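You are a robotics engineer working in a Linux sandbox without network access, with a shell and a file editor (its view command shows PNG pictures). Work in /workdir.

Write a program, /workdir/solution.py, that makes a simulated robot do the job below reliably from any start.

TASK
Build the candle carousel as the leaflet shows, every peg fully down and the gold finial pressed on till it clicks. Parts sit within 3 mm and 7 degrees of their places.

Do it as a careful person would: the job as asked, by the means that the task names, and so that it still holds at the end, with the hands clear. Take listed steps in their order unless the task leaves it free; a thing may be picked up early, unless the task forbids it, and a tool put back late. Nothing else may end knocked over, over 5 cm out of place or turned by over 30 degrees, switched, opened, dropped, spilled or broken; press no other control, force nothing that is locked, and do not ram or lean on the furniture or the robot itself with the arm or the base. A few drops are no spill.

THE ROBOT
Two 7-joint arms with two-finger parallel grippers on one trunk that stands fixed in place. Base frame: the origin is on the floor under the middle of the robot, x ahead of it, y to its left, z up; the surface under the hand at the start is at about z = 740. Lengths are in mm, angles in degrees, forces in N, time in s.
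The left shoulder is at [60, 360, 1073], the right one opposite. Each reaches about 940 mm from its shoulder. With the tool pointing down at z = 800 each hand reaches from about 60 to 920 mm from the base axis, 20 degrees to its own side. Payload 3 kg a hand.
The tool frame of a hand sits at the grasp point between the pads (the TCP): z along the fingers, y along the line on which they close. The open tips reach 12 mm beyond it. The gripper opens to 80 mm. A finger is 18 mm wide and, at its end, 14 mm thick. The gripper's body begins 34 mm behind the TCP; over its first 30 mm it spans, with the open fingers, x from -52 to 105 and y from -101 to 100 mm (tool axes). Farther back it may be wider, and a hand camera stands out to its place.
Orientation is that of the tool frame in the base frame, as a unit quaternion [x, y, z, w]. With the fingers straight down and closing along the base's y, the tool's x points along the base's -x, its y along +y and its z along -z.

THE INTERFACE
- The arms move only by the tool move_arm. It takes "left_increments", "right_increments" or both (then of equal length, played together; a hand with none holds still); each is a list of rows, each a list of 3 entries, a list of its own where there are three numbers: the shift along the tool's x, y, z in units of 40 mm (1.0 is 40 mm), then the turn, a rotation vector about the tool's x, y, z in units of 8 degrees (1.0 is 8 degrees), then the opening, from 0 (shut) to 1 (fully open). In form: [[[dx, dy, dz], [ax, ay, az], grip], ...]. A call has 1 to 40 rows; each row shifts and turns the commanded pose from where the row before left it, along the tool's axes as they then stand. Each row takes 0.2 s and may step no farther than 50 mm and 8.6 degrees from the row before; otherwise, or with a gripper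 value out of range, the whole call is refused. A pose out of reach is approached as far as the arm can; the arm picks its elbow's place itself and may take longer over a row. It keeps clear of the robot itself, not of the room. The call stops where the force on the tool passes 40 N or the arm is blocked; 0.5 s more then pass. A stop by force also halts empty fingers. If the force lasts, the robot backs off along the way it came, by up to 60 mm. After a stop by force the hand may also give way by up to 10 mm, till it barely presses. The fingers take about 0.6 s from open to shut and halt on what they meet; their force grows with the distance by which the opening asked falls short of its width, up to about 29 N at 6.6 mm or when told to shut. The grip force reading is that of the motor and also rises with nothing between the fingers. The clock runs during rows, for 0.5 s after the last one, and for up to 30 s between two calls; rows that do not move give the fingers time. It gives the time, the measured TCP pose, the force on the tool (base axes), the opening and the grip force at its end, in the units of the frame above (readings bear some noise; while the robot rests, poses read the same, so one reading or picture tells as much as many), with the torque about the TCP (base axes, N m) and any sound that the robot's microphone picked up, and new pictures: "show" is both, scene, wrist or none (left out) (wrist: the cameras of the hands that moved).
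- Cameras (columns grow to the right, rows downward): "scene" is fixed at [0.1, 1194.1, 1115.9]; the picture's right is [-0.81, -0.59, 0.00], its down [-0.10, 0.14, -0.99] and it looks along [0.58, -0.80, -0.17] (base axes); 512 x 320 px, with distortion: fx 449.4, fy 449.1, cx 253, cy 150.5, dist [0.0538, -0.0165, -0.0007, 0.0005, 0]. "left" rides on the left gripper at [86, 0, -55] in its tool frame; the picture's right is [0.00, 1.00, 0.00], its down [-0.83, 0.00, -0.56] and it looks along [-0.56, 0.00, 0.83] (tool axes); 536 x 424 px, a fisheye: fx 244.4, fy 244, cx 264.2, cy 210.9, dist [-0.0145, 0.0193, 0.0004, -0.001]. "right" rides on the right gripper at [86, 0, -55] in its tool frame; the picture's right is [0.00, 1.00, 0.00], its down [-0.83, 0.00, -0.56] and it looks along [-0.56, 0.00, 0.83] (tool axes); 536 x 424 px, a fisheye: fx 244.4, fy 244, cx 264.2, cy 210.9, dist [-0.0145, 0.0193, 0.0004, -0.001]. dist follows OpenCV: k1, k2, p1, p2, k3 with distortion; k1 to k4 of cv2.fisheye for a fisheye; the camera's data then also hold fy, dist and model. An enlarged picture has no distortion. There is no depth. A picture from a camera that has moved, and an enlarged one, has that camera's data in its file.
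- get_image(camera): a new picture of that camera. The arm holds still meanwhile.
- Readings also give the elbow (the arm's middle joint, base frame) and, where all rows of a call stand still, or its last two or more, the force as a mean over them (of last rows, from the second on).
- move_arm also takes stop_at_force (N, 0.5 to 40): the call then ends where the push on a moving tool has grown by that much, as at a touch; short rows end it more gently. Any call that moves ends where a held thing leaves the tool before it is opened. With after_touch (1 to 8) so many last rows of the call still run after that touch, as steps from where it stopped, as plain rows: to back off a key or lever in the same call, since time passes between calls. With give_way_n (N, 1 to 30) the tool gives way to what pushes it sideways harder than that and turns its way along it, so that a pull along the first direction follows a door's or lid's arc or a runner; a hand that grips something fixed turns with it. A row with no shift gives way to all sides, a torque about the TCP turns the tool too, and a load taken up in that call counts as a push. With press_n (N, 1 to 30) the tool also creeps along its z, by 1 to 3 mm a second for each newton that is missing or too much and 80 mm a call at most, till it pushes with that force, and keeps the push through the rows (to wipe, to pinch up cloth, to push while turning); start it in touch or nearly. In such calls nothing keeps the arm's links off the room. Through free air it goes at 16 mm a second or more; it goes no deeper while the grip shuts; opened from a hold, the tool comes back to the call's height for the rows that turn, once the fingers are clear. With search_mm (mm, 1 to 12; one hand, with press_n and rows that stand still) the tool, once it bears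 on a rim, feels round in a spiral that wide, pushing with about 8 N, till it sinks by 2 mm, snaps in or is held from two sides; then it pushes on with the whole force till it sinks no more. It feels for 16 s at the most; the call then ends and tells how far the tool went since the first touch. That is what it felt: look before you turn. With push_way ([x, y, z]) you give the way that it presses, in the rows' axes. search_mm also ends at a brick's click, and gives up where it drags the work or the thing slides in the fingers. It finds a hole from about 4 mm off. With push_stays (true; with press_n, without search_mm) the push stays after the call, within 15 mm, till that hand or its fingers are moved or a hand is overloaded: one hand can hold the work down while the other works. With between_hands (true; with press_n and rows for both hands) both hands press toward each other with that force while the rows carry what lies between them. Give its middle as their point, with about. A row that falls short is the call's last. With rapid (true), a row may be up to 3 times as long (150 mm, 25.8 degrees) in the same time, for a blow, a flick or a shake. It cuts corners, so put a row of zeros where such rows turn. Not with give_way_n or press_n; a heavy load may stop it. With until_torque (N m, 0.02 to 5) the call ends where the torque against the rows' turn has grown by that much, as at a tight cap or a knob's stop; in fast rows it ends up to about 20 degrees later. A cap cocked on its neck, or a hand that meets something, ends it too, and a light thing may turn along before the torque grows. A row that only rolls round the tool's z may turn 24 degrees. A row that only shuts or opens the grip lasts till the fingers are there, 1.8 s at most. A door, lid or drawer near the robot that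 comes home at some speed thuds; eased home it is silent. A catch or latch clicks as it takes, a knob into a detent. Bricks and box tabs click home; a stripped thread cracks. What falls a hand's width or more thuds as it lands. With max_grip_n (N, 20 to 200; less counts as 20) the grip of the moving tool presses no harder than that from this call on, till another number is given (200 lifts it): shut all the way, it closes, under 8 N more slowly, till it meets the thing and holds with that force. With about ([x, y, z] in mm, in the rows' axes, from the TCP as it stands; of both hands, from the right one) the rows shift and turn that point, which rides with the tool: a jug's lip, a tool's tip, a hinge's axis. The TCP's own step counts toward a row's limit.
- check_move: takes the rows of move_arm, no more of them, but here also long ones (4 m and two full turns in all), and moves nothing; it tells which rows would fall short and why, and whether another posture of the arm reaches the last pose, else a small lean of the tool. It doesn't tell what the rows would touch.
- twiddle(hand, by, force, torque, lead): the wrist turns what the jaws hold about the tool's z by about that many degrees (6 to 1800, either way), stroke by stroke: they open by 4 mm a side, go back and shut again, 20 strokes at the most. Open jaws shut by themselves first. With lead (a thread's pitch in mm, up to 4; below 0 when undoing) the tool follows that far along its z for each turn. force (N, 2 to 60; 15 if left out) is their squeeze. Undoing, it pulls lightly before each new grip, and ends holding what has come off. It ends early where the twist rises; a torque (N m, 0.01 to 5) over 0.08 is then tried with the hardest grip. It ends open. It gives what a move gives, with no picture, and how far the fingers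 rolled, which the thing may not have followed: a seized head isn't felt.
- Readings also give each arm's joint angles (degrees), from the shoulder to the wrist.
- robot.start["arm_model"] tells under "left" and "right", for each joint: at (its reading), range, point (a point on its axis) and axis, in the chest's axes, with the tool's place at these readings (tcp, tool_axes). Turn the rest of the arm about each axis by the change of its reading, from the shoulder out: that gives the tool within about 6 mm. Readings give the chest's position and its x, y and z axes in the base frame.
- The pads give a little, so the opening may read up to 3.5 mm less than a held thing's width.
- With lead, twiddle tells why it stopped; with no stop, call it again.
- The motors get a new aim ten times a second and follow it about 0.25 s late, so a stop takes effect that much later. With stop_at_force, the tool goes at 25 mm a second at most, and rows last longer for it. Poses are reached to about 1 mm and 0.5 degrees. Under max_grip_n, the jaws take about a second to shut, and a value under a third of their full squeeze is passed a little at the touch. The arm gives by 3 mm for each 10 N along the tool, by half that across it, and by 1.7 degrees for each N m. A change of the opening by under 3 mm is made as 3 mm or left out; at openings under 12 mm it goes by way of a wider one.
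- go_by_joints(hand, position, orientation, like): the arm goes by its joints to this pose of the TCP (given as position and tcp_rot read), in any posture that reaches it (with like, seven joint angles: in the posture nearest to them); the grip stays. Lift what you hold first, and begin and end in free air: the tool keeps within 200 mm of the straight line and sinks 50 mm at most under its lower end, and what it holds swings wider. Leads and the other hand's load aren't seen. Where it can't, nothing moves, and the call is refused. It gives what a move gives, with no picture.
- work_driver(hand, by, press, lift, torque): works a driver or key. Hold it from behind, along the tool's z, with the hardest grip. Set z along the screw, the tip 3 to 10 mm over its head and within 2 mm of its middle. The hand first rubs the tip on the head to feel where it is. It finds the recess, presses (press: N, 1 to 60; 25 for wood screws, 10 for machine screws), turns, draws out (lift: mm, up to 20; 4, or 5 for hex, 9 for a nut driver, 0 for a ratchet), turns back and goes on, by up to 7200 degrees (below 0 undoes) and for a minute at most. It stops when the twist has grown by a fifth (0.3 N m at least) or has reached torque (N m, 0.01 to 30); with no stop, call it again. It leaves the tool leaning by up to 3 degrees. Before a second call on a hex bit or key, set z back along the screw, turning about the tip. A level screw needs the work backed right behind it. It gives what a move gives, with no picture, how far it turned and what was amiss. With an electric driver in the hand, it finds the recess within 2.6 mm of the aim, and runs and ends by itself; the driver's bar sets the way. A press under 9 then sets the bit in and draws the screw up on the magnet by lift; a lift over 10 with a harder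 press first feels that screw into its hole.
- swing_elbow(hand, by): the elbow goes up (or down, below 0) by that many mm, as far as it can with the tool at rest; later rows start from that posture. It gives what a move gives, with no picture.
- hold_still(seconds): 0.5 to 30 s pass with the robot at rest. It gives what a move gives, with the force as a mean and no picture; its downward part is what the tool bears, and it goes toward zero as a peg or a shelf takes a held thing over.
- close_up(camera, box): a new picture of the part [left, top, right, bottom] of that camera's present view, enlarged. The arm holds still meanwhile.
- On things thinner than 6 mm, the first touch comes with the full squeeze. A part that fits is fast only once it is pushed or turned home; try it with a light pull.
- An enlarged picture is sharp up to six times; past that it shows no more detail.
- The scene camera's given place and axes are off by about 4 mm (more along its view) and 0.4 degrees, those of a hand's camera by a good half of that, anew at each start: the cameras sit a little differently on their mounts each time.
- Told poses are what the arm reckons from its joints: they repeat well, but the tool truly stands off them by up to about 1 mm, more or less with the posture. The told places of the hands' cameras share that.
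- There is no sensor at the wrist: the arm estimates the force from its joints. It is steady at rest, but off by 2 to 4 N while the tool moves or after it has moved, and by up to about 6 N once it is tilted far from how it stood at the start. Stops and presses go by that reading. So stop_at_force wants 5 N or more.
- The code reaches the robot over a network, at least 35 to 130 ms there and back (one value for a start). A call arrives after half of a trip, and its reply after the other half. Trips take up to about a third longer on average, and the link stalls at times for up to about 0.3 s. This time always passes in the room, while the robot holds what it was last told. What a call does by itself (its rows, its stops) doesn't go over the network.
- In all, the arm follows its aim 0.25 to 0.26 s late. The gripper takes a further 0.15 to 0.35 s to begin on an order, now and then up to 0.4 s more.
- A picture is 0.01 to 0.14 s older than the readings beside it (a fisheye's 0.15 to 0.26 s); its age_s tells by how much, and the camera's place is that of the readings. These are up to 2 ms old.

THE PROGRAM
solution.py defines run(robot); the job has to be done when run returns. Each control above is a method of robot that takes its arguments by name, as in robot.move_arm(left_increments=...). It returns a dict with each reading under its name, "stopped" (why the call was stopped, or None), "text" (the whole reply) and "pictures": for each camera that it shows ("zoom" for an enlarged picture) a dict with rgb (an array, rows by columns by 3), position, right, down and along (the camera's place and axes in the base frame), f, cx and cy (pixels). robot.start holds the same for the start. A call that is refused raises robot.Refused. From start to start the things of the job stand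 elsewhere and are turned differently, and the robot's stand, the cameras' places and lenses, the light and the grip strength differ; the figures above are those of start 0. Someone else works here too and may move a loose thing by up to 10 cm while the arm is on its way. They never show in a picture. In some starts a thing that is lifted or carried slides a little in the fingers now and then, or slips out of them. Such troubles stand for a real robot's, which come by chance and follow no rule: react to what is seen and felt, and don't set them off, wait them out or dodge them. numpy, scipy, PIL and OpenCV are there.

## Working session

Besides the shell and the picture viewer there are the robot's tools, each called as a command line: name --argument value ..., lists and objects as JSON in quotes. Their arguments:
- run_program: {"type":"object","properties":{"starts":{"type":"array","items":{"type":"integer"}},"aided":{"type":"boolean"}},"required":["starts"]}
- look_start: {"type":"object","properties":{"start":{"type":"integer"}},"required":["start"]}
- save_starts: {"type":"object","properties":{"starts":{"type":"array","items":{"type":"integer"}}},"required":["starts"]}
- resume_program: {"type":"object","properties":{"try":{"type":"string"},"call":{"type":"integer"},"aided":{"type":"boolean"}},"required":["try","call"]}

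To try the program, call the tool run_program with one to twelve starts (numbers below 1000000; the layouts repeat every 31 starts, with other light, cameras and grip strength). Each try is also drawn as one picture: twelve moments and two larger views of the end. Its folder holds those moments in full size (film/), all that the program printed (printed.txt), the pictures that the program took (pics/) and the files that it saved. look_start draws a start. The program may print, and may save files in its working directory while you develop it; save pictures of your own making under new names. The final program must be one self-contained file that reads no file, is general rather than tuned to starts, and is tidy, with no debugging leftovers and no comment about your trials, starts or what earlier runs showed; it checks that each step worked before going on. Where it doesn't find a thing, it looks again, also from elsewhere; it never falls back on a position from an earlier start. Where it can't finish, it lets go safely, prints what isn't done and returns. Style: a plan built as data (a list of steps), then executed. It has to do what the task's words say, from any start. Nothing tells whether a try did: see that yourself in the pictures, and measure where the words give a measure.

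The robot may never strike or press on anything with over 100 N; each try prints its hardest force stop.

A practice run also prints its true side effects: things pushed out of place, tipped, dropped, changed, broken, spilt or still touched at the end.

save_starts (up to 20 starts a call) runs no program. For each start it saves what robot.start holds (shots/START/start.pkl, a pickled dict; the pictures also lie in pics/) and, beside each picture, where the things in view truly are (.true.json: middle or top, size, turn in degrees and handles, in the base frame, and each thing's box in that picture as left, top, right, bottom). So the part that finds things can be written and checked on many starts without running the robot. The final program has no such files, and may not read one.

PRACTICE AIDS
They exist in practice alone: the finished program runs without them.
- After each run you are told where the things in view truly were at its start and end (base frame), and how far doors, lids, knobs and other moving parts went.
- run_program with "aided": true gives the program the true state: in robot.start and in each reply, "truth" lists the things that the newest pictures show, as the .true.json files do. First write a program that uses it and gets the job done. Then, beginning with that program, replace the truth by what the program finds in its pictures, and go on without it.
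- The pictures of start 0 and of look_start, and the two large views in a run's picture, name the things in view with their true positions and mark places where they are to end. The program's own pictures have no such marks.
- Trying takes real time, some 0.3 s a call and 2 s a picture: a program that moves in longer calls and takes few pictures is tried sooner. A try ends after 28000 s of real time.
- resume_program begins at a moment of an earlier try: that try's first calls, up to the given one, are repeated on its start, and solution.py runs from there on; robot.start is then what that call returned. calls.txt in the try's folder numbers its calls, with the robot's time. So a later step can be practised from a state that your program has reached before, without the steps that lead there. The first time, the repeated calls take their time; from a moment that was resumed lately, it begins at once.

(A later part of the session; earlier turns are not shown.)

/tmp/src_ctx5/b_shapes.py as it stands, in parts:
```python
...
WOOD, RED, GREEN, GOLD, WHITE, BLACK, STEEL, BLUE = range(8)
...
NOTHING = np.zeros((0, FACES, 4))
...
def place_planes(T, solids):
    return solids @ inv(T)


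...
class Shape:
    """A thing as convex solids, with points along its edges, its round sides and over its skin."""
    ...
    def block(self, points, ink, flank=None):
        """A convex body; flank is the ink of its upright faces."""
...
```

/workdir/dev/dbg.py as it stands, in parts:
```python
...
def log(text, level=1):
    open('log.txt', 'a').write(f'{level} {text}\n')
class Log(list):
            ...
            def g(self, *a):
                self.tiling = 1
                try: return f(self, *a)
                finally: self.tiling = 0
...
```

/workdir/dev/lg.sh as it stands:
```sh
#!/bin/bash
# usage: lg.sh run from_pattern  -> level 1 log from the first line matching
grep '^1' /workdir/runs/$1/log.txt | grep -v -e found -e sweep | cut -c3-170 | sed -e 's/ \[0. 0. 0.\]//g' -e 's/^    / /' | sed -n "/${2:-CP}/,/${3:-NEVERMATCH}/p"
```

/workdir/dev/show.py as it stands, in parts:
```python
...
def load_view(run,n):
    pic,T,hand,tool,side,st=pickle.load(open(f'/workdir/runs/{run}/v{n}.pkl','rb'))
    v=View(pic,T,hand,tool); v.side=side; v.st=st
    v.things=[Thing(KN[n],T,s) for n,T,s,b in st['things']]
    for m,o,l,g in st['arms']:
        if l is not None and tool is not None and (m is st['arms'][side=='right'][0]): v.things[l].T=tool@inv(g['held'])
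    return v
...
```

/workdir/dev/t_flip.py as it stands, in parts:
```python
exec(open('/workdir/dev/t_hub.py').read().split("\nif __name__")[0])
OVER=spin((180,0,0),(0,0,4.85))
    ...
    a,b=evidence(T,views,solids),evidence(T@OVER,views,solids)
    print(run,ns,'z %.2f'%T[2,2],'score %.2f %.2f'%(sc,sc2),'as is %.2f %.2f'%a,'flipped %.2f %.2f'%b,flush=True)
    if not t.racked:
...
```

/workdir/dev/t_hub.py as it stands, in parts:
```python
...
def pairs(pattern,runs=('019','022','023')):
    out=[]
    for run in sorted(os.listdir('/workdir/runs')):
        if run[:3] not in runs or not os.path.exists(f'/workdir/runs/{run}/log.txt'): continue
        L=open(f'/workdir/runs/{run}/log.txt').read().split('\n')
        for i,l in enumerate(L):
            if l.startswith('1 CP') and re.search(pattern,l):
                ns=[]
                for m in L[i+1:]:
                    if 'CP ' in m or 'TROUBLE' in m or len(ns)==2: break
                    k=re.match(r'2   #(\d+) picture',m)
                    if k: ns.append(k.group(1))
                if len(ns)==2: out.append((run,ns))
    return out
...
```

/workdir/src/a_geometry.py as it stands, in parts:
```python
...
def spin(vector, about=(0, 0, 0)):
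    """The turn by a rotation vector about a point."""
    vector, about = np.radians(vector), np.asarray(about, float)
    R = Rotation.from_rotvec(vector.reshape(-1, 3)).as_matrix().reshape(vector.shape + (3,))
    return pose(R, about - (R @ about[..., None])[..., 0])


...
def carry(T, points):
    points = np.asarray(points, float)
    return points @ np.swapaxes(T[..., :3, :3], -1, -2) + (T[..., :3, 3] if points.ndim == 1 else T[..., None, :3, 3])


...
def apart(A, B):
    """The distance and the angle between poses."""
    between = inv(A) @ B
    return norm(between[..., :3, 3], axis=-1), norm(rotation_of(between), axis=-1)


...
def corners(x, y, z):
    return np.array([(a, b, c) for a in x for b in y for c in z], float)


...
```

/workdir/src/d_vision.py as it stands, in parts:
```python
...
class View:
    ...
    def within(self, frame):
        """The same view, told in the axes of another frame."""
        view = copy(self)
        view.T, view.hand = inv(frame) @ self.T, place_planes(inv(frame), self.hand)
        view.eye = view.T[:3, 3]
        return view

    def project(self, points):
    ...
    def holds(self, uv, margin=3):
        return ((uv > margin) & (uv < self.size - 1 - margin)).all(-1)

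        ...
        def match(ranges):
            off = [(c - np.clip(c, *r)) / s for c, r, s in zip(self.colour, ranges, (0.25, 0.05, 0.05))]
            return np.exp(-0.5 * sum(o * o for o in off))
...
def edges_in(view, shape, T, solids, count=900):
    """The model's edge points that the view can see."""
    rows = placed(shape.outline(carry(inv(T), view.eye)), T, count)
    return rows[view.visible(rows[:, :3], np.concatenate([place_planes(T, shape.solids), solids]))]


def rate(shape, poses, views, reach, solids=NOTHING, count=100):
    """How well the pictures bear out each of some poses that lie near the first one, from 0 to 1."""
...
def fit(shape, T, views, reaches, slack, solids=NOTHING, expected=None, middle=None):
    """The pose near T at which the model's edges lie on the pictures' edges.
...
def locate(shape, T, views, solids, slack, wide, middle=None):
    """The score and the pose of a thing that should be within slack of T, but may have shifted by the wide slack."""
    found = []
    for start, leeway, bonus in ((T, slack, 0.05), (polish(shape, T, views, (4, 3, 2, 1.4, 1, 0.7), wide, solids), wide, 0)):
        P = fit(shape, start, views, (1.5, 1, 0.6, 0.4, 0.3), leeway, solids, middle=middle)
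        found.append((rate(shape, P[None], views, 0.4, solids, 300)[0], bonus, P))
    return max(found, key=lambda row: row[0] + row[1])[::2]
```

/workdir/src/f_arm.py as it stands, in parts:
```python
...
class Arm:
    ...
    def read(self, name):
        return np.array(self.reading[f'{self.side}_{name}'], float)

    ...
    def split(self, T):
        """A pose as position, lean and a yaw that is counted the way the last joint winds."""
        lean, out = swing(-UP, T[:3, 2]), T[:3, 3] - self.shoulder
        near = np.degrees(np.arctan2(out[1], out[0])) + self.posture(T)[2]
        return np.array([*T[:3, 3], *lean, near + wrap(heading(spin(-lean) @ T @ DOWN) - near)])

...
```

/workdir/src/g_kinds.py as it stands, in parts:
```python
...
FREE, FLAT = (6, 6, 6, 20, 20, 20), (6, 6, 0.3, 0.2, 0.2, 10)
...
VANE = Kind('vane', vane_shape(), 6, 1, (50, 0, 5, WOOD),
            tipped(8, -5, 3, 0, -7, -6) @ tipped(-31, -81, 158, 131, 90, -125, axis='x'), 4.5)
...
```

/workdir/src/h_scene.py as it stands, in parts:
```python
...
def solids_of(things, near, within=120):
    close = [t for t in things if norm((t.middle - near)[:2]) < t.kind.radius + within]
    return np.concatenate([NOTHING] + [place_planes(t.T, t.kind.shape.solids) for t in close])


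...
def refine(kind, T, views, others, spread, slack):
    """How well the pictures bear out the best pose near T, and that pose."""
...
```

```bash
cd /workdir; ls runs | tail -8; dev/lg.sh 024_start54 "fetch \['vane'\]" | head -90; grep -A9 "start 23 " dev/lay.txt | cut -c1-260; cat dev/show.py
```

```text
022_start25
022_start3
023_start0
023_start28
023_start3
024_start33
024_start42
024_start54
CP 485 fetch ['vane']  real 1342
 review vane 0.79 [ 657.5 -197.4  765.2] [  3.    2.1 -91.5]
CP 490 take  right vane at [ 656. -250.  766.] tilt 18 twist 0 w9 firm True [18.52  0.   12.93] real 1361
 grip w8.1 vane 0.43 [ 0.1 -0.1 -0. ]
CP 497 set_in ['vane'] [664.   3. 894.] tilt 15 blind 0.2 real 1375
 grip w8.1 vane 0.64 [ 0.1 -0.1 -0. ] [-0.  -0.4  0.1]
 base hub 0.71 [ 0.   0.1 -0.8] [-0.3  0.6  0.3]
 down 0.0 0.0  vane 0.31 [ 0.3  0.5 -0. ]
 grip w8.1 vane 0.62 [1.2 0.2 0.1] [2.9 3.3 0. ]
 seated vane 0.70 [0.3 0.6 0.7] [-3.  -3.1 -0.4]
CP 510 fetch ['vane']  real 1428
 review vane 0.78 [ 757.6 -200.   765. ] [  3.    2.2 -91.4]
CP 516 take  right vane at [ 756. -253.  766.] tilt 11 twist 0 w9 firm True [26.28  0.    6.98] real 1449
 grip w9.0 vane 0.42 [ 0.   0.1 -0.5] [ 1. -1.  0.]
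CP 523 set_in ['vane'] [682.   9. 893.] tilt 9 blind 0.1 real 1463
 grip w9.0 vane 0.68 [-0.  -0.  -0.1] [ 0.2 -0.   0. ]
 base hub 0.77 [ 0.1  0.6 -0.2] [-1.1 -1.6 -0.3]
 down 0.0 0.0  vane -0.40 [ 0.7  0.2 -0. ]
 grip w9.0 vane 0.54 [-0.   0.1  0.3] [0.5 0.7 0.1]
 seated vane 0.69 [0.2 2.3 0.9] [-6.2 -0.2  0.2]
CP 534 fetch ['vane']  real 1506
 review vane 0.83 [ 807.6 -201.7  764.4] [  2.8   1.9 -91.5]
CP 539 take  right vane at [ 806. -255.  766.] tilt 18 twist 0 w9 firm True [23.52  0.   12.93] real 1521
 grip w8.4 vane 0.42 [-0.  0.  0.] [ 0.2 -0.   0.1]
CP 546 set_in ['vane'] [693. -21. 893.] tilt 15 blind 0.4 real 1534
 grip w8.4 vane 0.66 [-0.  -0.1  0. ] [-0.1 -0.   0.1]
 base hub 0.69 [ 0.1 -0.7  0.2] [-2.6 -0.6  0.3]
 down 0.0 0.0  vane -0.77 [ 0.4  0.3 -0. ]
 grip w8.4 vane 0.67 [-0.   0.1  0.1] [ 0.5  0.2 -0. ]
 seated vane 0.64 [ 0.6  0.7 -0.2] [-1.3  3.   0.1]
CP 557 fetch ['vane']  real 1578
 review vane 0.84 [ 645.3 -415.6  760.5] [-22.9  21.3 -33.2]
 again vane 0.84 [ 645.5 -415.7  760.5] [-22.7  21.4 -33.4]
CP 562 take  right vane at [ 688. -446.  752.] tilt 18 twist 16 w9 firm True [13.  0. 13.] real 1594
 grip w8.1 vane 0.70 [-0.3 -0.1  0.9] [-1.2 -1.6 -0. ]
CP 569 set_in ['vane'] [697.  -3. 893.] tilt 2 blind 0.0 real 1606
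 grip w8.1 vane 0.56 [-0.   0.  -0.1] [ 0.2 -0.1  0.1]
 base hub 0.70 [-0.4  0.1  0.2] [-1.8  1.5  0.2]
 down 0.0 0.0  vane -0.43 [ 0.1  0.3 -0. ]
 grip w8.1 vane 0.60 [-0. -0. -0.] [-0.1 -0.   0.1]
 seated vane 0.67 [0.3 0.2 0.2] [-0.6  4.7  0.2]
CP 580 fetch ['vane']  real 1649
 review vane 0.66 [ 541.7 -306.3  747.9] [-48.6 -32.6  59.5]
 again vane 0.66 [ 541.7 -306.3  747.9] [-48.6 -32.6  59.5]
CP 585 take  right vane at [ 560. -257.  751.] tilt 20 twist 15 w10 firm False [ 33.  -10.5   5. ] real 1664
 TROUBLE the fingers missed a vane 0.00
CP 591 fetch ['vane']  real 1679
 review vane 0.64 [ 539.5 -305.2  748.4] [-45.  -30.2  61.3]
 again vane 0.64 [ 539.5 -305.2  748.4] [-45.  -30.2  61.3]
CP 596 take  right vane at [ 557. -257.  755.] tilt 17 twist 45 w10 firm False [25.68  0.   11.88] real 1697
 grip w12.8 vane 0.60 [ 4.3 -4.2 -2.6] [-51.5   3.1   2.5]
CP 603 lay_down  [ 611. -264.  761.] z [0.45 0.28 0.85] real 1716
CP 608 fetch ['vane']  real 1726
 review vane 0.82 [ 603.6 -260.6  759.3] [-11.6   4.7 -43.4]
 again vane 0.84 [ 602.9 -260.1  759.3] [-11.4   3.8 -43.4]
CP 613 take  right vane at [ 642. -296.  764.] tilt 14 twist 0 w9 firm True [26.28  0.    9.98] real 1741
 grip w7.9 vane 0.56 [ 2.4 -0.4 -2.1] [1.6 2.7 0.6]
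CP 620 set_in ['vane'] [660. -16. 893.] tilt 6 blind 0.0 real 1754
 grip w7.9 vane 0.52 [-0.  -0.1 -0. ] [-0.6  0.  -0. ]
 base hub 0.54 [0.1 0.1 0.4] [-0.9  2.3  0.2]
 down 0.0 0.0  vane 6.01 [ 1.1  1.  -0. ]
 grip w7.9 vane 0.61 [ 2.5  0.2 -1.2] [ 0.4  2.1 -0.2]
 seated vane 0.14 [ 0.   0.2 -0.2] [ 2.1 -2.1 -0.1]
 TROUBLE the vane does not show in its seat 0.00
CP 634 fetch ['vane']  real 1796
 review vane 0.12 [661.1 -11.5 893.8] [   3.9   13.3 -152. ]
 again vane 0.12 [661.1 -11.5 893.8] [   3.9   13.3 -152. ]
 TROUBLE a vane is not where it was 0.00
CP 641 look_for   real 1819
CP 641 scan   real 1819
 correct plinth 0.61 [678.7  -8.  739.6] [ -0.  -0. -10.]
CP 657 fetch ['vane']  real 1883
 review vane 0.23 [ 588.4 -179.4  758.3] [ 78.1 -84.3 -60.6]
 again vane 0.23 [ 588.4 -179.4  758.3] [ 78.1 -84.3 -60.6]
 TROUBLE a vane is not where it was 0.00
CP 664 look_for   real 1930
Traceback (most recent call last):
== start 23 [615.9, 216.0, 1068.0] [337.2, -676.4, 1002.2] [ 219.3  852.9 1128.2]
   canopy [142, 127, 8] (753,226,760 y-91 t0)
   hub [55, 55, 33] (884,-393,763 y12 t15)
   pillar [17, 17, 104] (619,371,801 y-91 t0) (674,370,801 y-91 t0) (729,368,801 y-91 t0)
   plinth [190, 190, 33] (729,-34,756 y20 t0)
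   snowman [23, 23, 60] (585,273,778 y-179 t0) (680,407,778 y128 t0) (585,234,778 y96 t0)
   turntable [89, 89, 140] (804,375,818 y103 t0)
   vane [110, 33, 28] (555,-255,751 y65 t125) (656,-247,763 y-92 t3) (683,-445,750 y-38 t31) (756,-250,763 y-92 t3) (806,-251,763 y-92 t3) (856,-253,763 y-92 t3)
== start 24 [439.8, 290.5, 1020.7] [567.5, -112.5, 1080.7] [ 152.2 -681.8 1105.2]
   canopy [142, 127, 8] (758,391,760 y-90 t0)
# usage: show.py run_dir cols scale plain|model n1 n2 ...   -> view/a.png
exec(open('/workdir/dev/data.py').read())
KN={k.name:k for k in FITTINGS+PARTS}
def load_view(run,n):
    pic,T,hand,tool,side,st=pickle.load(open(f'/workdir/runs/{run}/v{n}.pkl','rb'))
    v=View(pic,T,hand,tool); v.side=side; v.st=st
    v.things=[Thing(KN[n],T,s) for n,T,s,b in st['things']]
    for m,o,l,g in st['arms']:
        if l is not None and tool is not None and (m is st['arms'][side=='right'][0]): v.things[l].T=tool@inv(g['held'])
    return v
def draw3(v,things,scale=1.):
    im=cv2.resize(bgr(v),None,fx=scale,fy=scale,interpolation=cv2.INTER_AREA if scale<1 else cv2.INTER_CUBIC)
    for t in things:
        rows=edges_in(v,t.kind.shape,t.T,solids_of([o for o in things if o is not t],t.middle))
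        for q in ((v.project(rows[:,:3])+.5)*scale-.5).round().astype(int): im[q[1],q[0]]=(0,255,0) if t.kind is not TURNTABLE else (255,0,255)
    return im
if __name__=='__main__':
    run,cols,scale,mode=sys.argv[1:5]; ims=[]
    for n in sys.argv[5:]:
        v=load_view(run,n); ims.append(draw3(v,v.things if mode=='model' else [],float(scale)))
    grid(ims,int(cols),labels=sys.argv[5:])
```

```bash
cd /workdir; cat dev/data.py | head -40; cat > dev/t_flip2.py <<'EOF'
exec(open('/workdir/dev/t_hub.py').read().split("\nif __name__")[0])
OVER=spin((180,0,0),(0,0,4.85))
def tenon(ch): return Shape(0.5).block(np.vstack([corners((-5,5),(-2.45,2.45),(0.01,-12+ch[0])),corners((-5+ch[1],5-ch[1]),(-2.45+ch[2],2.45-ch[2]),(-12,))]),WOOD)
TEN=tenon((1.5,1,1))
TEN.edges=TEN.edges[TEN.edges[:,2]<-.5]
def evidence(P,views,solids,reach=.5):
    S=np.concatenate([place_planes(P,VANE.shape.solids[[0,2]]),solids])
    n=sum(len(edges_in(v,TEN,P,S)) for v in views)/len(views)/100
    return n,rate(TEN,P[None],views,reach,S,300)[0]
if __name__=='__main__':
  for run,ns in pairs(r"fetch \['vane'\]",('022','023','024')):
    views=[load_view(run,n) for n in ns]; v=views[-1]
    c=[t for t in v.things if t.kind is VANE and t.state=='loose' and v.holds(v.project(t.middle))]
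    if not c: continue
    t=min(c,key=lambda t:norm(v.project(t.middle)-v.size/2)); others=[o for o in v.things if o is not t]
    if t.racked and int(ns[0])%3: continue
    solids=solids_of(others,t.middle)
    sc,T=refine(VANE,t.T,views,others,2,FREE)
    T=fit(VANE.shape,T,views,(1,.6,.4,.3),FREE,solids); T2=fit(VANE.shape,T@OVER,views,(1,.6,.4,.3),FREE,solids)
    a,b=evidence(T,views,solids),evidence(T2,views,solids)
    s1,s2=[rate(VANE.shape,P[None],views,.5,solids,600)[0] for P in (T,T2)]
    low=[carry(P,VANE.points)[:,2].min() for P in (T,T2)]
    print(run,ns,'z %.2f'%T[2,2],'score %.2f %.2f'%(s1,s2),'as is %.2f %.2f'%a,'flipped %.2f %.2f'%b,'E %.2f %.2f'%(a[0]*(a[1]-.2),b[0]*(b[1]-.2)),'low %.1f %.1f'%tuple(low),'moved %.1f %.1f'%apart(T@OVER,T2),flush=True)
EOF
timeout 550 python3 dev/t_flip2.py
```

```text
exec(open('/workdir/dev/lib.py').read())
STARTS=[2,6,10,11,13,18,19,21,23,27,28,29]
def arm_of(s,side):
    class R: start=pickle.load(open(f'/workdir/shots/{s}/start.pkl','rb'))
    return Arm(R,side)
def scan_of(s): return pickle.load(open(f'/workdir/runs/011_start{s}/scan.pkl','rb'))
def seen(a,pic,w):
    a.reading=dict(a.reading); a.reading[a.side+'_width']=w; return a.seen(pic)
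def truth_of(s):
    out={}
    for c in ('scene','left','right'):
        for t in json.load(open(f'/workdir/shots/{s}/pics/000_{c}.true.json'))['things']: out[t['name'],tuple(t['centre'])]=t
    return list(out.values())
def sheets_of(s,mounts=None,pitch=.6):
    d=scan_of(s); out={}; A={k:arm_of(s,k) for k in ('left','right')}
    for k,a in A.items():
        if mounts: a.mount=mounts[s,k]
        out['over',k]=mosaic(seen(a,*d[k,'over']),[],np.array([700,a.sign*150,748.]),450,1.5)
    for n in ('left','right','plinth'):
        c,raw,tiles,w,k=d[n]; a=A[k]
        out[n]=mosaic(seen(a,raw,w),[seen(a,t,w) for t in tiles],c,250 if n!='plinth' else 150,pitch)
    return out
def bgr(v,g=.8): return (255*np.clip(v.rgb[...,::-1]/255,0,1)**g).astype(np.uint8)
SH={n:globals()[n+'_shape']() for n in 'plinth turntable snowman pillar candle canopy hub finial vane left_tray right_tray leaflet'.split()}
def true_poses(s):
    tr=truth_of(s); out=[]
    g=lambda n:[t for t in tr if t['name'].endswith(n)]
    t=g('plinth')[0]; out.append(('plinth',shift(*t['centre'][:2],740)@turn('z',t['yaw']+90)))
    t=g('canopy')[0]; R=turn('z',t['yaw']+90); C=shift(*t['centre'][:2],756)@R@shift(-17); out.append(('canopy',C))
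    out.append(('left_tray',C@shift(-5,52,-16)))
    for t in g('pillar'): out.append(('pillar',shift(*t['centre'])@shift(z=-52)))
    for n,h in (('snowman',30),('turntable',70),('hub',16.5)):
        for t in g(n):
            if t['tilt']==0: out.append((n,shift(*t['centre'])@turn('z',t['yaw']+(90 if n=='turntable' else 0))@shift(z=-h)))
    V=[shift(*t['centre'])@turn('z',t['yaw'])@turn('y',3)@shift(-50,0,-2) for t in g('vane') if t['tilt']<5]
    out+=[('vane',T) for T in V]
    return out
def draw2(v,things,scale=1.):
    im=cv2.resize(bgr(v),None,fx=scale,fy=scale,interpolation=cv2.INTER_AREA if scale<1 else cv2.INTER_CUBIC)
    for t in things:
022_start16 ['428', '430'] z 1.00 score 0.65 0.59 as is 0.00 0.00 flipped 1.11 0.09 E -0.00 -0.12 low 879.0 879.2 moved 0.6 0.4
022_start16 ['477', '479'] z 1.00 score 0.71 0.62 as is 0.10 0.03 flipped 1.50 0.06 E -0.02 -0.22 low 752.1 753.5 moved 0.3 0.3
022_start16 ['585', '587'] z 1.00 score 0.71 0.63 as is 0.00 0.00 flipped 1.50 0.13 E -0.00 -0.11 low 752.1 751.8 moved 0.6 0.6
022_start3 ['498', '500'] z 1.00 score 0.58 0.50 as is 0.02 0.00 flipped 1.25 0.06 E -0.00 -0.17 low 752.5 752.5 moved 0.2 0.3
023_start0 ['501', '503'] z 1.00 score 0.74 0.64 as is 0.06 0.01 flipped 1.50 0.05 E -0.01 -0.22 low 750.6 751.9 moved 0.3 0.2
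023_start0 ['524', '526'] z 0.92 score 0.75 0.67 as is 0.66 0.59 flipped 1.40 0.22 E 0.25 0.02 low 739.9 740.0 moved 0.3 0.4
023_start0 ['553', '555'] z 0.82 score 0.77 0.69 as is 0.72 0.58 flipped 1.28 0.15 E 0.27 -0.06 low 747.2 746.8 moved 0.6 0.6
023_start28 ['510', '512'] z 1.00 score 0.77 0.68 as is 0.02 0.00 flipped 1.40 0.07 E -0.00 -0.19 low 751.7 752.6 moved 0.4 0.3
023_start3 ['462', '464'] z 0.99 score 0.73 0.66 as is 0.17 0.34 flipped 1.30 0.19 E 0.02 -0.01 low 751.4 751.5 moved 0.6 0.4
023_start3 ['516', '518'] z 1.00 score 0.73 0.63 as is 0.16 0.04 flipped 1.50 0.06 E -0.03 -0.21 low 751.5 751.6 moved 0.3 0.3
024_start42 ['502', '504'] z 0.98 score 0.72 0.63 as is 0.64 0.62 flipped 1.40 0.20 E 0.27 -0.00 low 739.9 740.0 moved 0.4 0.5
024_start42 ['525', '527'] z 1.00 score 0.73 0.64 as is 0.08 0.03 flipped 1.50 0.07 E -0.01 -0.19 low 752.2 754.0 moved 0.4 0.3
024_start42 ['548', '550'] z 0.13 score 0.65 0.57 as is 0.73 0.13 flipped 1.13 0.00 E -0.05 -0.22 low 741.0 741.0 moved 2.0 1.3
024_start42 ['570', '572'] z 0.41 score 0.23 0.20 as is 0.64 0.20 flipped 0.92 0.00 E 0.00 -0.18 low 742.6 746.0 moved 0.5 0.5
024_start42 ['605', '607'] z 0.87 score 0.71 0.66 as is 0.61 0.62 flipped 1.40 0.17 E 0.25 -0.04 low 740.3 740.8 moved 0.2 0.5
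024_start54 ['537', '539'] z 1.00 score 0.74 0.65 as is 0.08 0.03 flipped 1.50 0.07 E -0.01 -0.20 low 752.2 754.1 moved 0.4 0.3
024_start54 ['560', '562'] z 0.86 score 0.75 0.67 as is 0.65 0.57 flipped 1.30 0.15 E 0.24 -0.06 low 739.6 739.6 moved 0.1 0.3
024_start54 ['583', '585'] z 0.57 score 0.56 0.60 as is 0.94 0.01 flipped 1.05 0.17 E -0.18 -0.03 low 735.2 738.7 moved 2.0 0.5
024_start54 ['594', '596'] z 0.64 score 0.47 0.52 as is 0.93 0.00 flipped 1.16 0.13 E -0.18 -0.08 low 734.7 741.0 moved 0.5 0.4
024_start54 ['611', '613'] z 0.95 score 0.41 0.55 as is 0.25 0.01 flipped 1.40 0.21 E -0.05 0.01 low 741.9 749.2 moved 4.7 2.1
024_start54 ['639', '641'] z 0.99 score 0.08 0.09 as is 0.00 0.00 flipped 0.94 0.09 E -0.00 -0.10 low 882.0 883.3 moved 0.4 0.3
024_start54 ['662', '664'] z -0.32 score 0.20 0.17 as is 0.64 0.25 flipped 0.80 0.02 E 0.03 -0.15 low 745.8 745.5 moved 0.4 0.1
```

```bash
cd /workdir; cat > dev/t_flip3.py <<'EOF'
exec(open('/workdir/dev/t_hub.py').read().split("\nif __name__")[0])
OVER=spin((180,0,0),(0,0,4.85))
for run in sorted(os.listdir('/workdir/runs')):
    if run[:3] not in ('022','023','024'): continue
    L=open(f'/workdir/runs/{run}/log.txt').read().split('\n')
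    for i,l in enumerate(L):
        if l.startswith('1 CP') and 'take' in l and ' vane at' in l:
            n=None
            for m in L[i+1:]:
                if 'CP ' in m or 'TROUBLE' in m: break
                k=re.match(r'2   #(\d+) picture',m)
                if k: n=k.group(1); break
            if n is None: continue
            v=load_view(run,n); hold=v.st['arms'][v.side=='right'][3]; w=v.within(v.tool); g=hold['held']
            slack, wide = (0.2, 0.1, 0.3, 2, 2, 2), (1.5, 0.1, 3, 2, 8, 2) if hold['firm'] else (3, 0.5, 3, 10, 10, 10)
            s1,T=locate(VANE.shape,inv(g),[w],NOTHING,slack,wide,g[:3,3])
            g2=inv(T@OVER); s2,T2=locate(VANE.shape,inv(g2),[w],NOTHING,slack,wide,g2[:3,3])
            print(run,n,l[l.index('tilt'):l.index('real')],'%.2f %.2f'%(s1,s2),'FLIP' if s2>s1 else '',flush=True)
EOF
timeout 550 python3 dev/t_flip3.py
```

```text
022_start16 400 tilt 19 twist 0 w9 firm True [18.52  0.   12.93]  0.58 0.49 
022_start16 455 tilt 18 twist 0 w9 firm True [23.52  0.   12.93]  0.56 0.47 
022_start16 486 tilt 19 twist 0 w9 firm True [18.52  0.   12.93]  0.54 0.48 
022_start16 509 tilt 19 twist 0 w9 firm True [18.52  0.   12.93]  0.61 0.52 
022_start16 562 tilt 19 twist 0 w9 firm True [18.52  0.   12.93]  0.43 0.35 
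022_start25 413 tilt 17 twist 0 w9 firm True [23.52  0.   12.93]  0.58 0.49 
022_start3 416 tilt 2 twist 0 w9 firm True [23.  0. 13.]  0.40 0.36 
022_start3 442 tilt 19 twist 0 w9 firm True [18.52  0.   12.93]  0.48 0.41 
022_start3 483 tilt 19 twist 0 w9 firm True [23.52  0.   12.93]  0.51 0.44 
022_start3 512 tilt 35 twist 0 w9 firm True [19.    0.   12.73]  0.49 0.35 
022_start3 544 tilt 27 twist 0 w10 firm False [25.68  0.   11.88]  0.65 0.60 
023_start0 391 tilt 19 twist 0 w9 firm True [23.52  0.   12.93]  0.66 0.59 
023_start0 418 tilt 4 twist 0 w9 firm True [22.72  0.   11.98]  0.64 0.56 
023_start0 443 tilt 20 twist 0 w9 firm True [18.52  0.   12.93]  0.65 0.59 
023_start0 510 tilt 18 twist 0 w9 firm True [23.52  0.   12.93]  0.62 0.52 
023_start0 533 tilt 11 twist 8 w9 firm True [22.48  0.   12.93]  0.60 0.56 
023_start0 562 tilt 14 twist 22 w9 firm True [13.  0. 13.]  0.75 0.69 
023_start0 605 tilt 28 twist 0 w9 firm True [23.75  0.   11.85]  0.57 0.46 
023_start28 470 tilt 19 twist 0 w9 firm True [23.52  0.   12.93]  0.53 0.45 
023_start28 493 tilt 19 twist 0 w9 firm True [23.52  0.   12.93]  0.54 0.46 
023_start28 519 tilt 3 twist 0 w9 firm True [23.  0. 10.]  0.55 0.48 
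023_start28 542 tilt 26 twist 0 w9 firm True [23.75  0.   11.85]  0.55 0.45 
023_start28 578 tilt 2 twist 0 w9 firm True [22.72  0.   11.98]  0.58 0.51 
023_start28 608 tilt 13 twist 0 w9 firm True [26.28  0.   11.98]  0.59 0.53 
023_start3 425 tilt 25 twist 0 w9 firm True [23.75  0.   11.85]  0.45 0.38 
023_start3 448 tilt 2 twist 0 w9 firm True [23.  0. 13.]  0.42 0.35 
023_start3 471 tilt 3 twist 0 w9 firm True [22.72  0.   11.98]  0.52 0.43 
023_start3 502 tilt 14 twist 0 w9 firm True [26.28  0.   11.98]  0.61 0.54 
023_start3 525 tilt 20 twist 0 w9 firm True [18.52  0.   12.93]  0.52 0.43 
023_start3 562 tilt 14 twist 0 w9 firm True [26.28  0.   11.98]  0.61 0.55 
024_start42 431 tilt 18 twist 0 w9 firm True [18.52  0.   12.93]  0.51 0.46 
024_start42 454 tilt 19 twist 0 w9 firm True [18.52  0.   12.93]  0.49 0.43 
024_start42 488 tilt 25 twist 0 w9 firm True [23.75  0.   11.85]  0.48 0.42 
024_start42 511 tilt 6 twist 8 w9 firm True [13.  0. 13.]  0.69 0.57 
024_start42 534 tilt 25 twist 0 w9 firm True [26.75  0.   11.85]  0.56 0.51 
024_start42 562 tilt 1 twist 8 w10 firm True [20. -8.  5.]  0.66 0.49 
024_start42 580 tilt 21 twist 20 w2 firm False [86.   -9.53 -0.8 ]  0.64 0.47 
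024_start42 614 tilt 22 twist 8 w9 firm True [13.  0. 13.]  0.71 0.62 
024_start54 497 tilt 18 twist 0 w9 firm True [18.52  0.   12.93]  0.43 0.38 
024_start54 523 tilt 11 twist 0 w9 firm True [26.28  0.    6.98]  0.42 0.36 
024_start54 546 tilt 18 twist 0 w9 firm True [23.52  0.   12.93]  0.42 0.37 
024_start54 569 tilt 18 twist 16 w9 firm True [13.  0. 13.]  0.70 0.67 
024_start54 603 tilt 17 twist 45 w10 firm False [25.68  0.   11.88]  0.41 0.41 
024_start54 620 tilt 14 twist 0 w9 firm True [26.28  0.    9.98]  0.56 0.70 FLIP
```

```bash
cd /workdir; dev/lg.sh 024_start54 "fetch \['pillar'\]" "fetch \['candle'\]" | head -60; dev/lg.sh 024_start33 | grep -B6 -A6 slipped | head -60;  grep -h -B8 "slipped" runs/02[2-4]*/log.txt | grep -v '^3' | cut -c1-200 | head -80
```

```text
CP 171 fetch ['pillar']  real 548
 review pillar 0.83 [729.1 368.4 748.8] [  0.1  -0.1 -17.5]
CP 176 take  left pillar at [729. 368. 801.] tilt 0 twist 0 w17 firm True [-0.  0. 87.] real 566
 grip w15.8 pillar 0.70 [-0.3  0.1 -0.3] [ 0.   0.2 -0. ]
CP 183 set_in ['pillar'] [634. -62. 747.] tilt 0 blind 0.0 real 580
 grip w15.8 pillar 0.63 [ 0. -0. -0.] [-0. -0.  0.]
 base plinth 0.51 [0.6 0.4 0.6] [ 0.1 -0.2  0. ]
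 down 0.0 0.0  pillar 0.07 [ 0.  -0.2 -0. ]
 seated pillar 0.76 [ 0.  -0.2  0.3] [-0.1 -0.  -0. ]
CP 194 fetch ['pillar']  real 611
 review pillar 0.84 [674.  369.5 748.7] [ 0.   0.  -9.8]
CP 199 take  left pillar at [674. 370. 801.] tilt 15 twist 0 w17 firm True [-0.52  0.   86.93] real 624
 grip w15.8 pillar 0.66 [ 0.3 -0.3 -0.1] [-0.2 -0.1  0.1]
CP 206 set_in ['pillar'] [655.  54. 748.] tilt 15 blind 0.0 real 636
 grip w15.8 pillar 0.60 [-0.   0.2 -0.1] [ 0.1  0.1 -0.1]
 base plinth 0.47 [-0.2 -0.3  0.2] [ 0.2 -0.1 -0.2]
 down 0.0 0.0  pillar -0.60 [ 0.5  0.  -0. ]
 seated pillar 0.72 [ 0.3 -0.1 -0.3] [ 0.1 -0.2  0. ]
CP 216 fetch ['pillar']  real 662
 review pillar 0.87 [618.5 370.8 748.2] [ 0.2  0.3 -5.6]
 review pillar 0.85 [618.4 370.2 748.3] [-0.2  0.4  6.1]
 review pillar 0.86 [618.5 370.9 748.2] [0.2 0.3 2.4]
 review pillar 0.83 [618.8 370.1 747. ] [-0.2  0.5 12.4]
 review pillar 0.87 [618.5 371.1 748.8] [ 0.2  0.2 10.5]
 review pillar 0.86 [618.5 370.2 747.7] [-0.2  0.5 13.6]
 review pillar 0.87 [618.4 370.8 748.3] [ 0.2  0.2 12.5]
 review pillar 0.87 [618.1 370.1 749.1] [-0.1  0.3 21.5]
 TROUBLE there is no way to take a pillar 0.00
CP 256 fetch ['pillar']  real 742
 review pillar 0.85 [618.5 370.8 748.1] [ 0.2  0.2 29. ]
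 review pillar 0.85 [618.2 370.3 748.8] [ 0.   0.3 34.5]
 review pillar 0.85 [618.3 371.  748.6] [ 0.2  0.2 30.3]
 review pillar 0.82 [618.4 370.5 747.9] [ 0.   0.4 30.9]
 review pillar 0.86 [618.7 370.6 747.7] [ 0.3  0.2 21.7]
 review pillar 0.82 [618.4 370.4 747.7] [ 0.   0.4 32.3]
 review pillar 0.88 [618.5 370.9 748.2] [ 0.2  0.2 21.2]
 review pillar 0.85 [618.  370.4 749.3] [ 0.1  0.3 32.5]
 TROUBLE there is no way to take a pillar 0.00
CP 296 fetch ['pillar']  real 820
 review pillar 0.86 [618.7 370.9 747.8] [ 0.3  0.2 17. ]
CP 301 take  left pillar at [619. 370. 800.] tilt 15 twist 0 w17 firm True [ 0.52  0.   86.93] real 831
 grip w16.3 pillar 0.76 [-0.3  0.3  0.4] [ 0.1  0.3 -0.4]
CP 309 set_in ['pillar'] [745. -22. 748.] tilt 15 blind 0.4 real 844
 grip w16.3 pillar 0.69 [ 0.2 -0.1  0.1] [-0.1 -0.2  0.1]
 base plinth 0.49 [ 0.3  0.3 -0.3] [ 0.2 -0.2  0.2]
 down 0.0 0.0  pillar -0.61 [ 0.2 -0.4 -0. ]
 seated pillar 0.78 [ 0.3 -0.2  0.9] [-0.1  0.   0. ]
CP 319 fetch ['candle']  real 875
 review snowman 0.76 [588.1 550.3 739.9] [ -0.3  -0.2 -13.5]
CP 111 take  left snowman at [588. 551. 773.] tilt 30 twist 0 w19 firm True [-7.    0.   43.73] real 406
 grip w18.0 snowman 0.70 [-0.4 -0.9 -0.1] [-1.2  0.6 -0.3]
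CP 118 set_in ['snowman'] [663.  97. 763.] tilt 31 blind 0.0 real 417
  #120 t218.3 l n22 [610.8 442.6 887. ] F[1.  0.7 2.1] w0.0 q[ -10   23   -4  116   25   57 -142]  stopped in row 7 (left hand): the held thing left the tool;  heard=th
  #121 t219.7 l n4 [610.3 442.  907.2] F[ 1.6 -0.6 -1.2] w0.0    heard=thud, thud
 TROUBLE a part slipped out of the left hand 0.00
CP 121 look_for   real 421
CP 121 scan   real 421
 correct left tray 0.67 [746.1 449.2 739.4] [-0.1  0.   0. ]
CP 135 scan   real 454
 correct left tray 0.57 [746.2 449.3 739.3] [-0.   0.1  0. ]
CP 149 scan   real 490
2   #531 t904.2 r n3 [ 722.1 -338.5  783.9] F[ 0.3  0.3 -3.2] w9.0    
2   #532 t905.4 r n3 [ 722.  -338.1  814. ] F[-1.7 -0.3 -1.5] w9.0    
2   #533 picture
1     grip w9.0 vane 0.61 [ 0.6 -0.3  0.4] [-3.9 -0.5 -0.2]
1 CP 533 set_in ['vane'] [664.  58. 892.] tilt 15 blind 0.0 real 1562
1   #535 t908.8 r n24 [ 694.  -206.7  973.1] F[-2.  -1.3 -0.5] w0.0 q[21 25 -7 98  1 59  2]  stopped in row 10 (right hand): the held thing left the tool heard=thud
2   #536 t910.2 r n4 [ 693.7 -206.7  993.5] F[-0.8  1.  -3.1] w0.0    
1     TROUBLE a part slipped out of the right hand 0.00 [0. 0. 0.] [0. 0. 0.]
--
2   #180 t276.8 l n3 [795.5 433.3 850.6] F[ 1.1  0.7 -0.6] w16.1    
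2   #181 t278.0 l n3 [795.7 433.3 881.2] F[ 2.1  1.8 -1. ] w16.1    
2   #182 picture
1     grip w16.1 pillar 0.70 [-0.7  0.2  0. ] [0.1 0.4 0.1]
1 CP 182 set_in ['pillar'] [670. -61. 746.] tilt 0 blind 0.0 real 431
2   #184 t279.9 l n21 [790.4 419.2 928.3] F[ 1.8  1.3 -2.1] w0.0 q[  -1   42   -5   78    3   60 -139]  stopped in row 4 (left hand): the held thing left the tool;  
2   #185 t281.3 l n4 [790.2 418.9 948.6] F[ 1.4  1.2 -1. ] w0.0    
1     TROUBLE a part slipped out of the left hand 0.00 [0. 0. 0.] [0. 0. 0.]
--
2   #117 t215.8 l n3 [587.6 557.1 829.1] F[ 2.1  0.5 -0.5] w18.0    
2   #118 picture
1     grip w18.0 snowman 0.70 [-0.4 -0.9 -0.1] [-1.2  0.6 -0.3]
1 CP 118 set_in ['snowman'] [663.  97. 763.] tilt 31 blind 0.0 real 417
1   #120 t218.3 l n22 [610.8 442.6 887. ] F[1.  0.7 2.1] w0.0 q[ -10   23   -4  116   25   57 -142]  stopped in row 7 (left hand): the held thing left the tool;  heard=thud
1   #121 t219.7 l n4 [610.3 442.  907.2] F[ 1.6 -0.6 -1.2] w0.0    heard=thud, thud
1     TROUBLE a part slipped out of the left hand 0.00 [0. 0. 0.] [0. 0. 0.]
```

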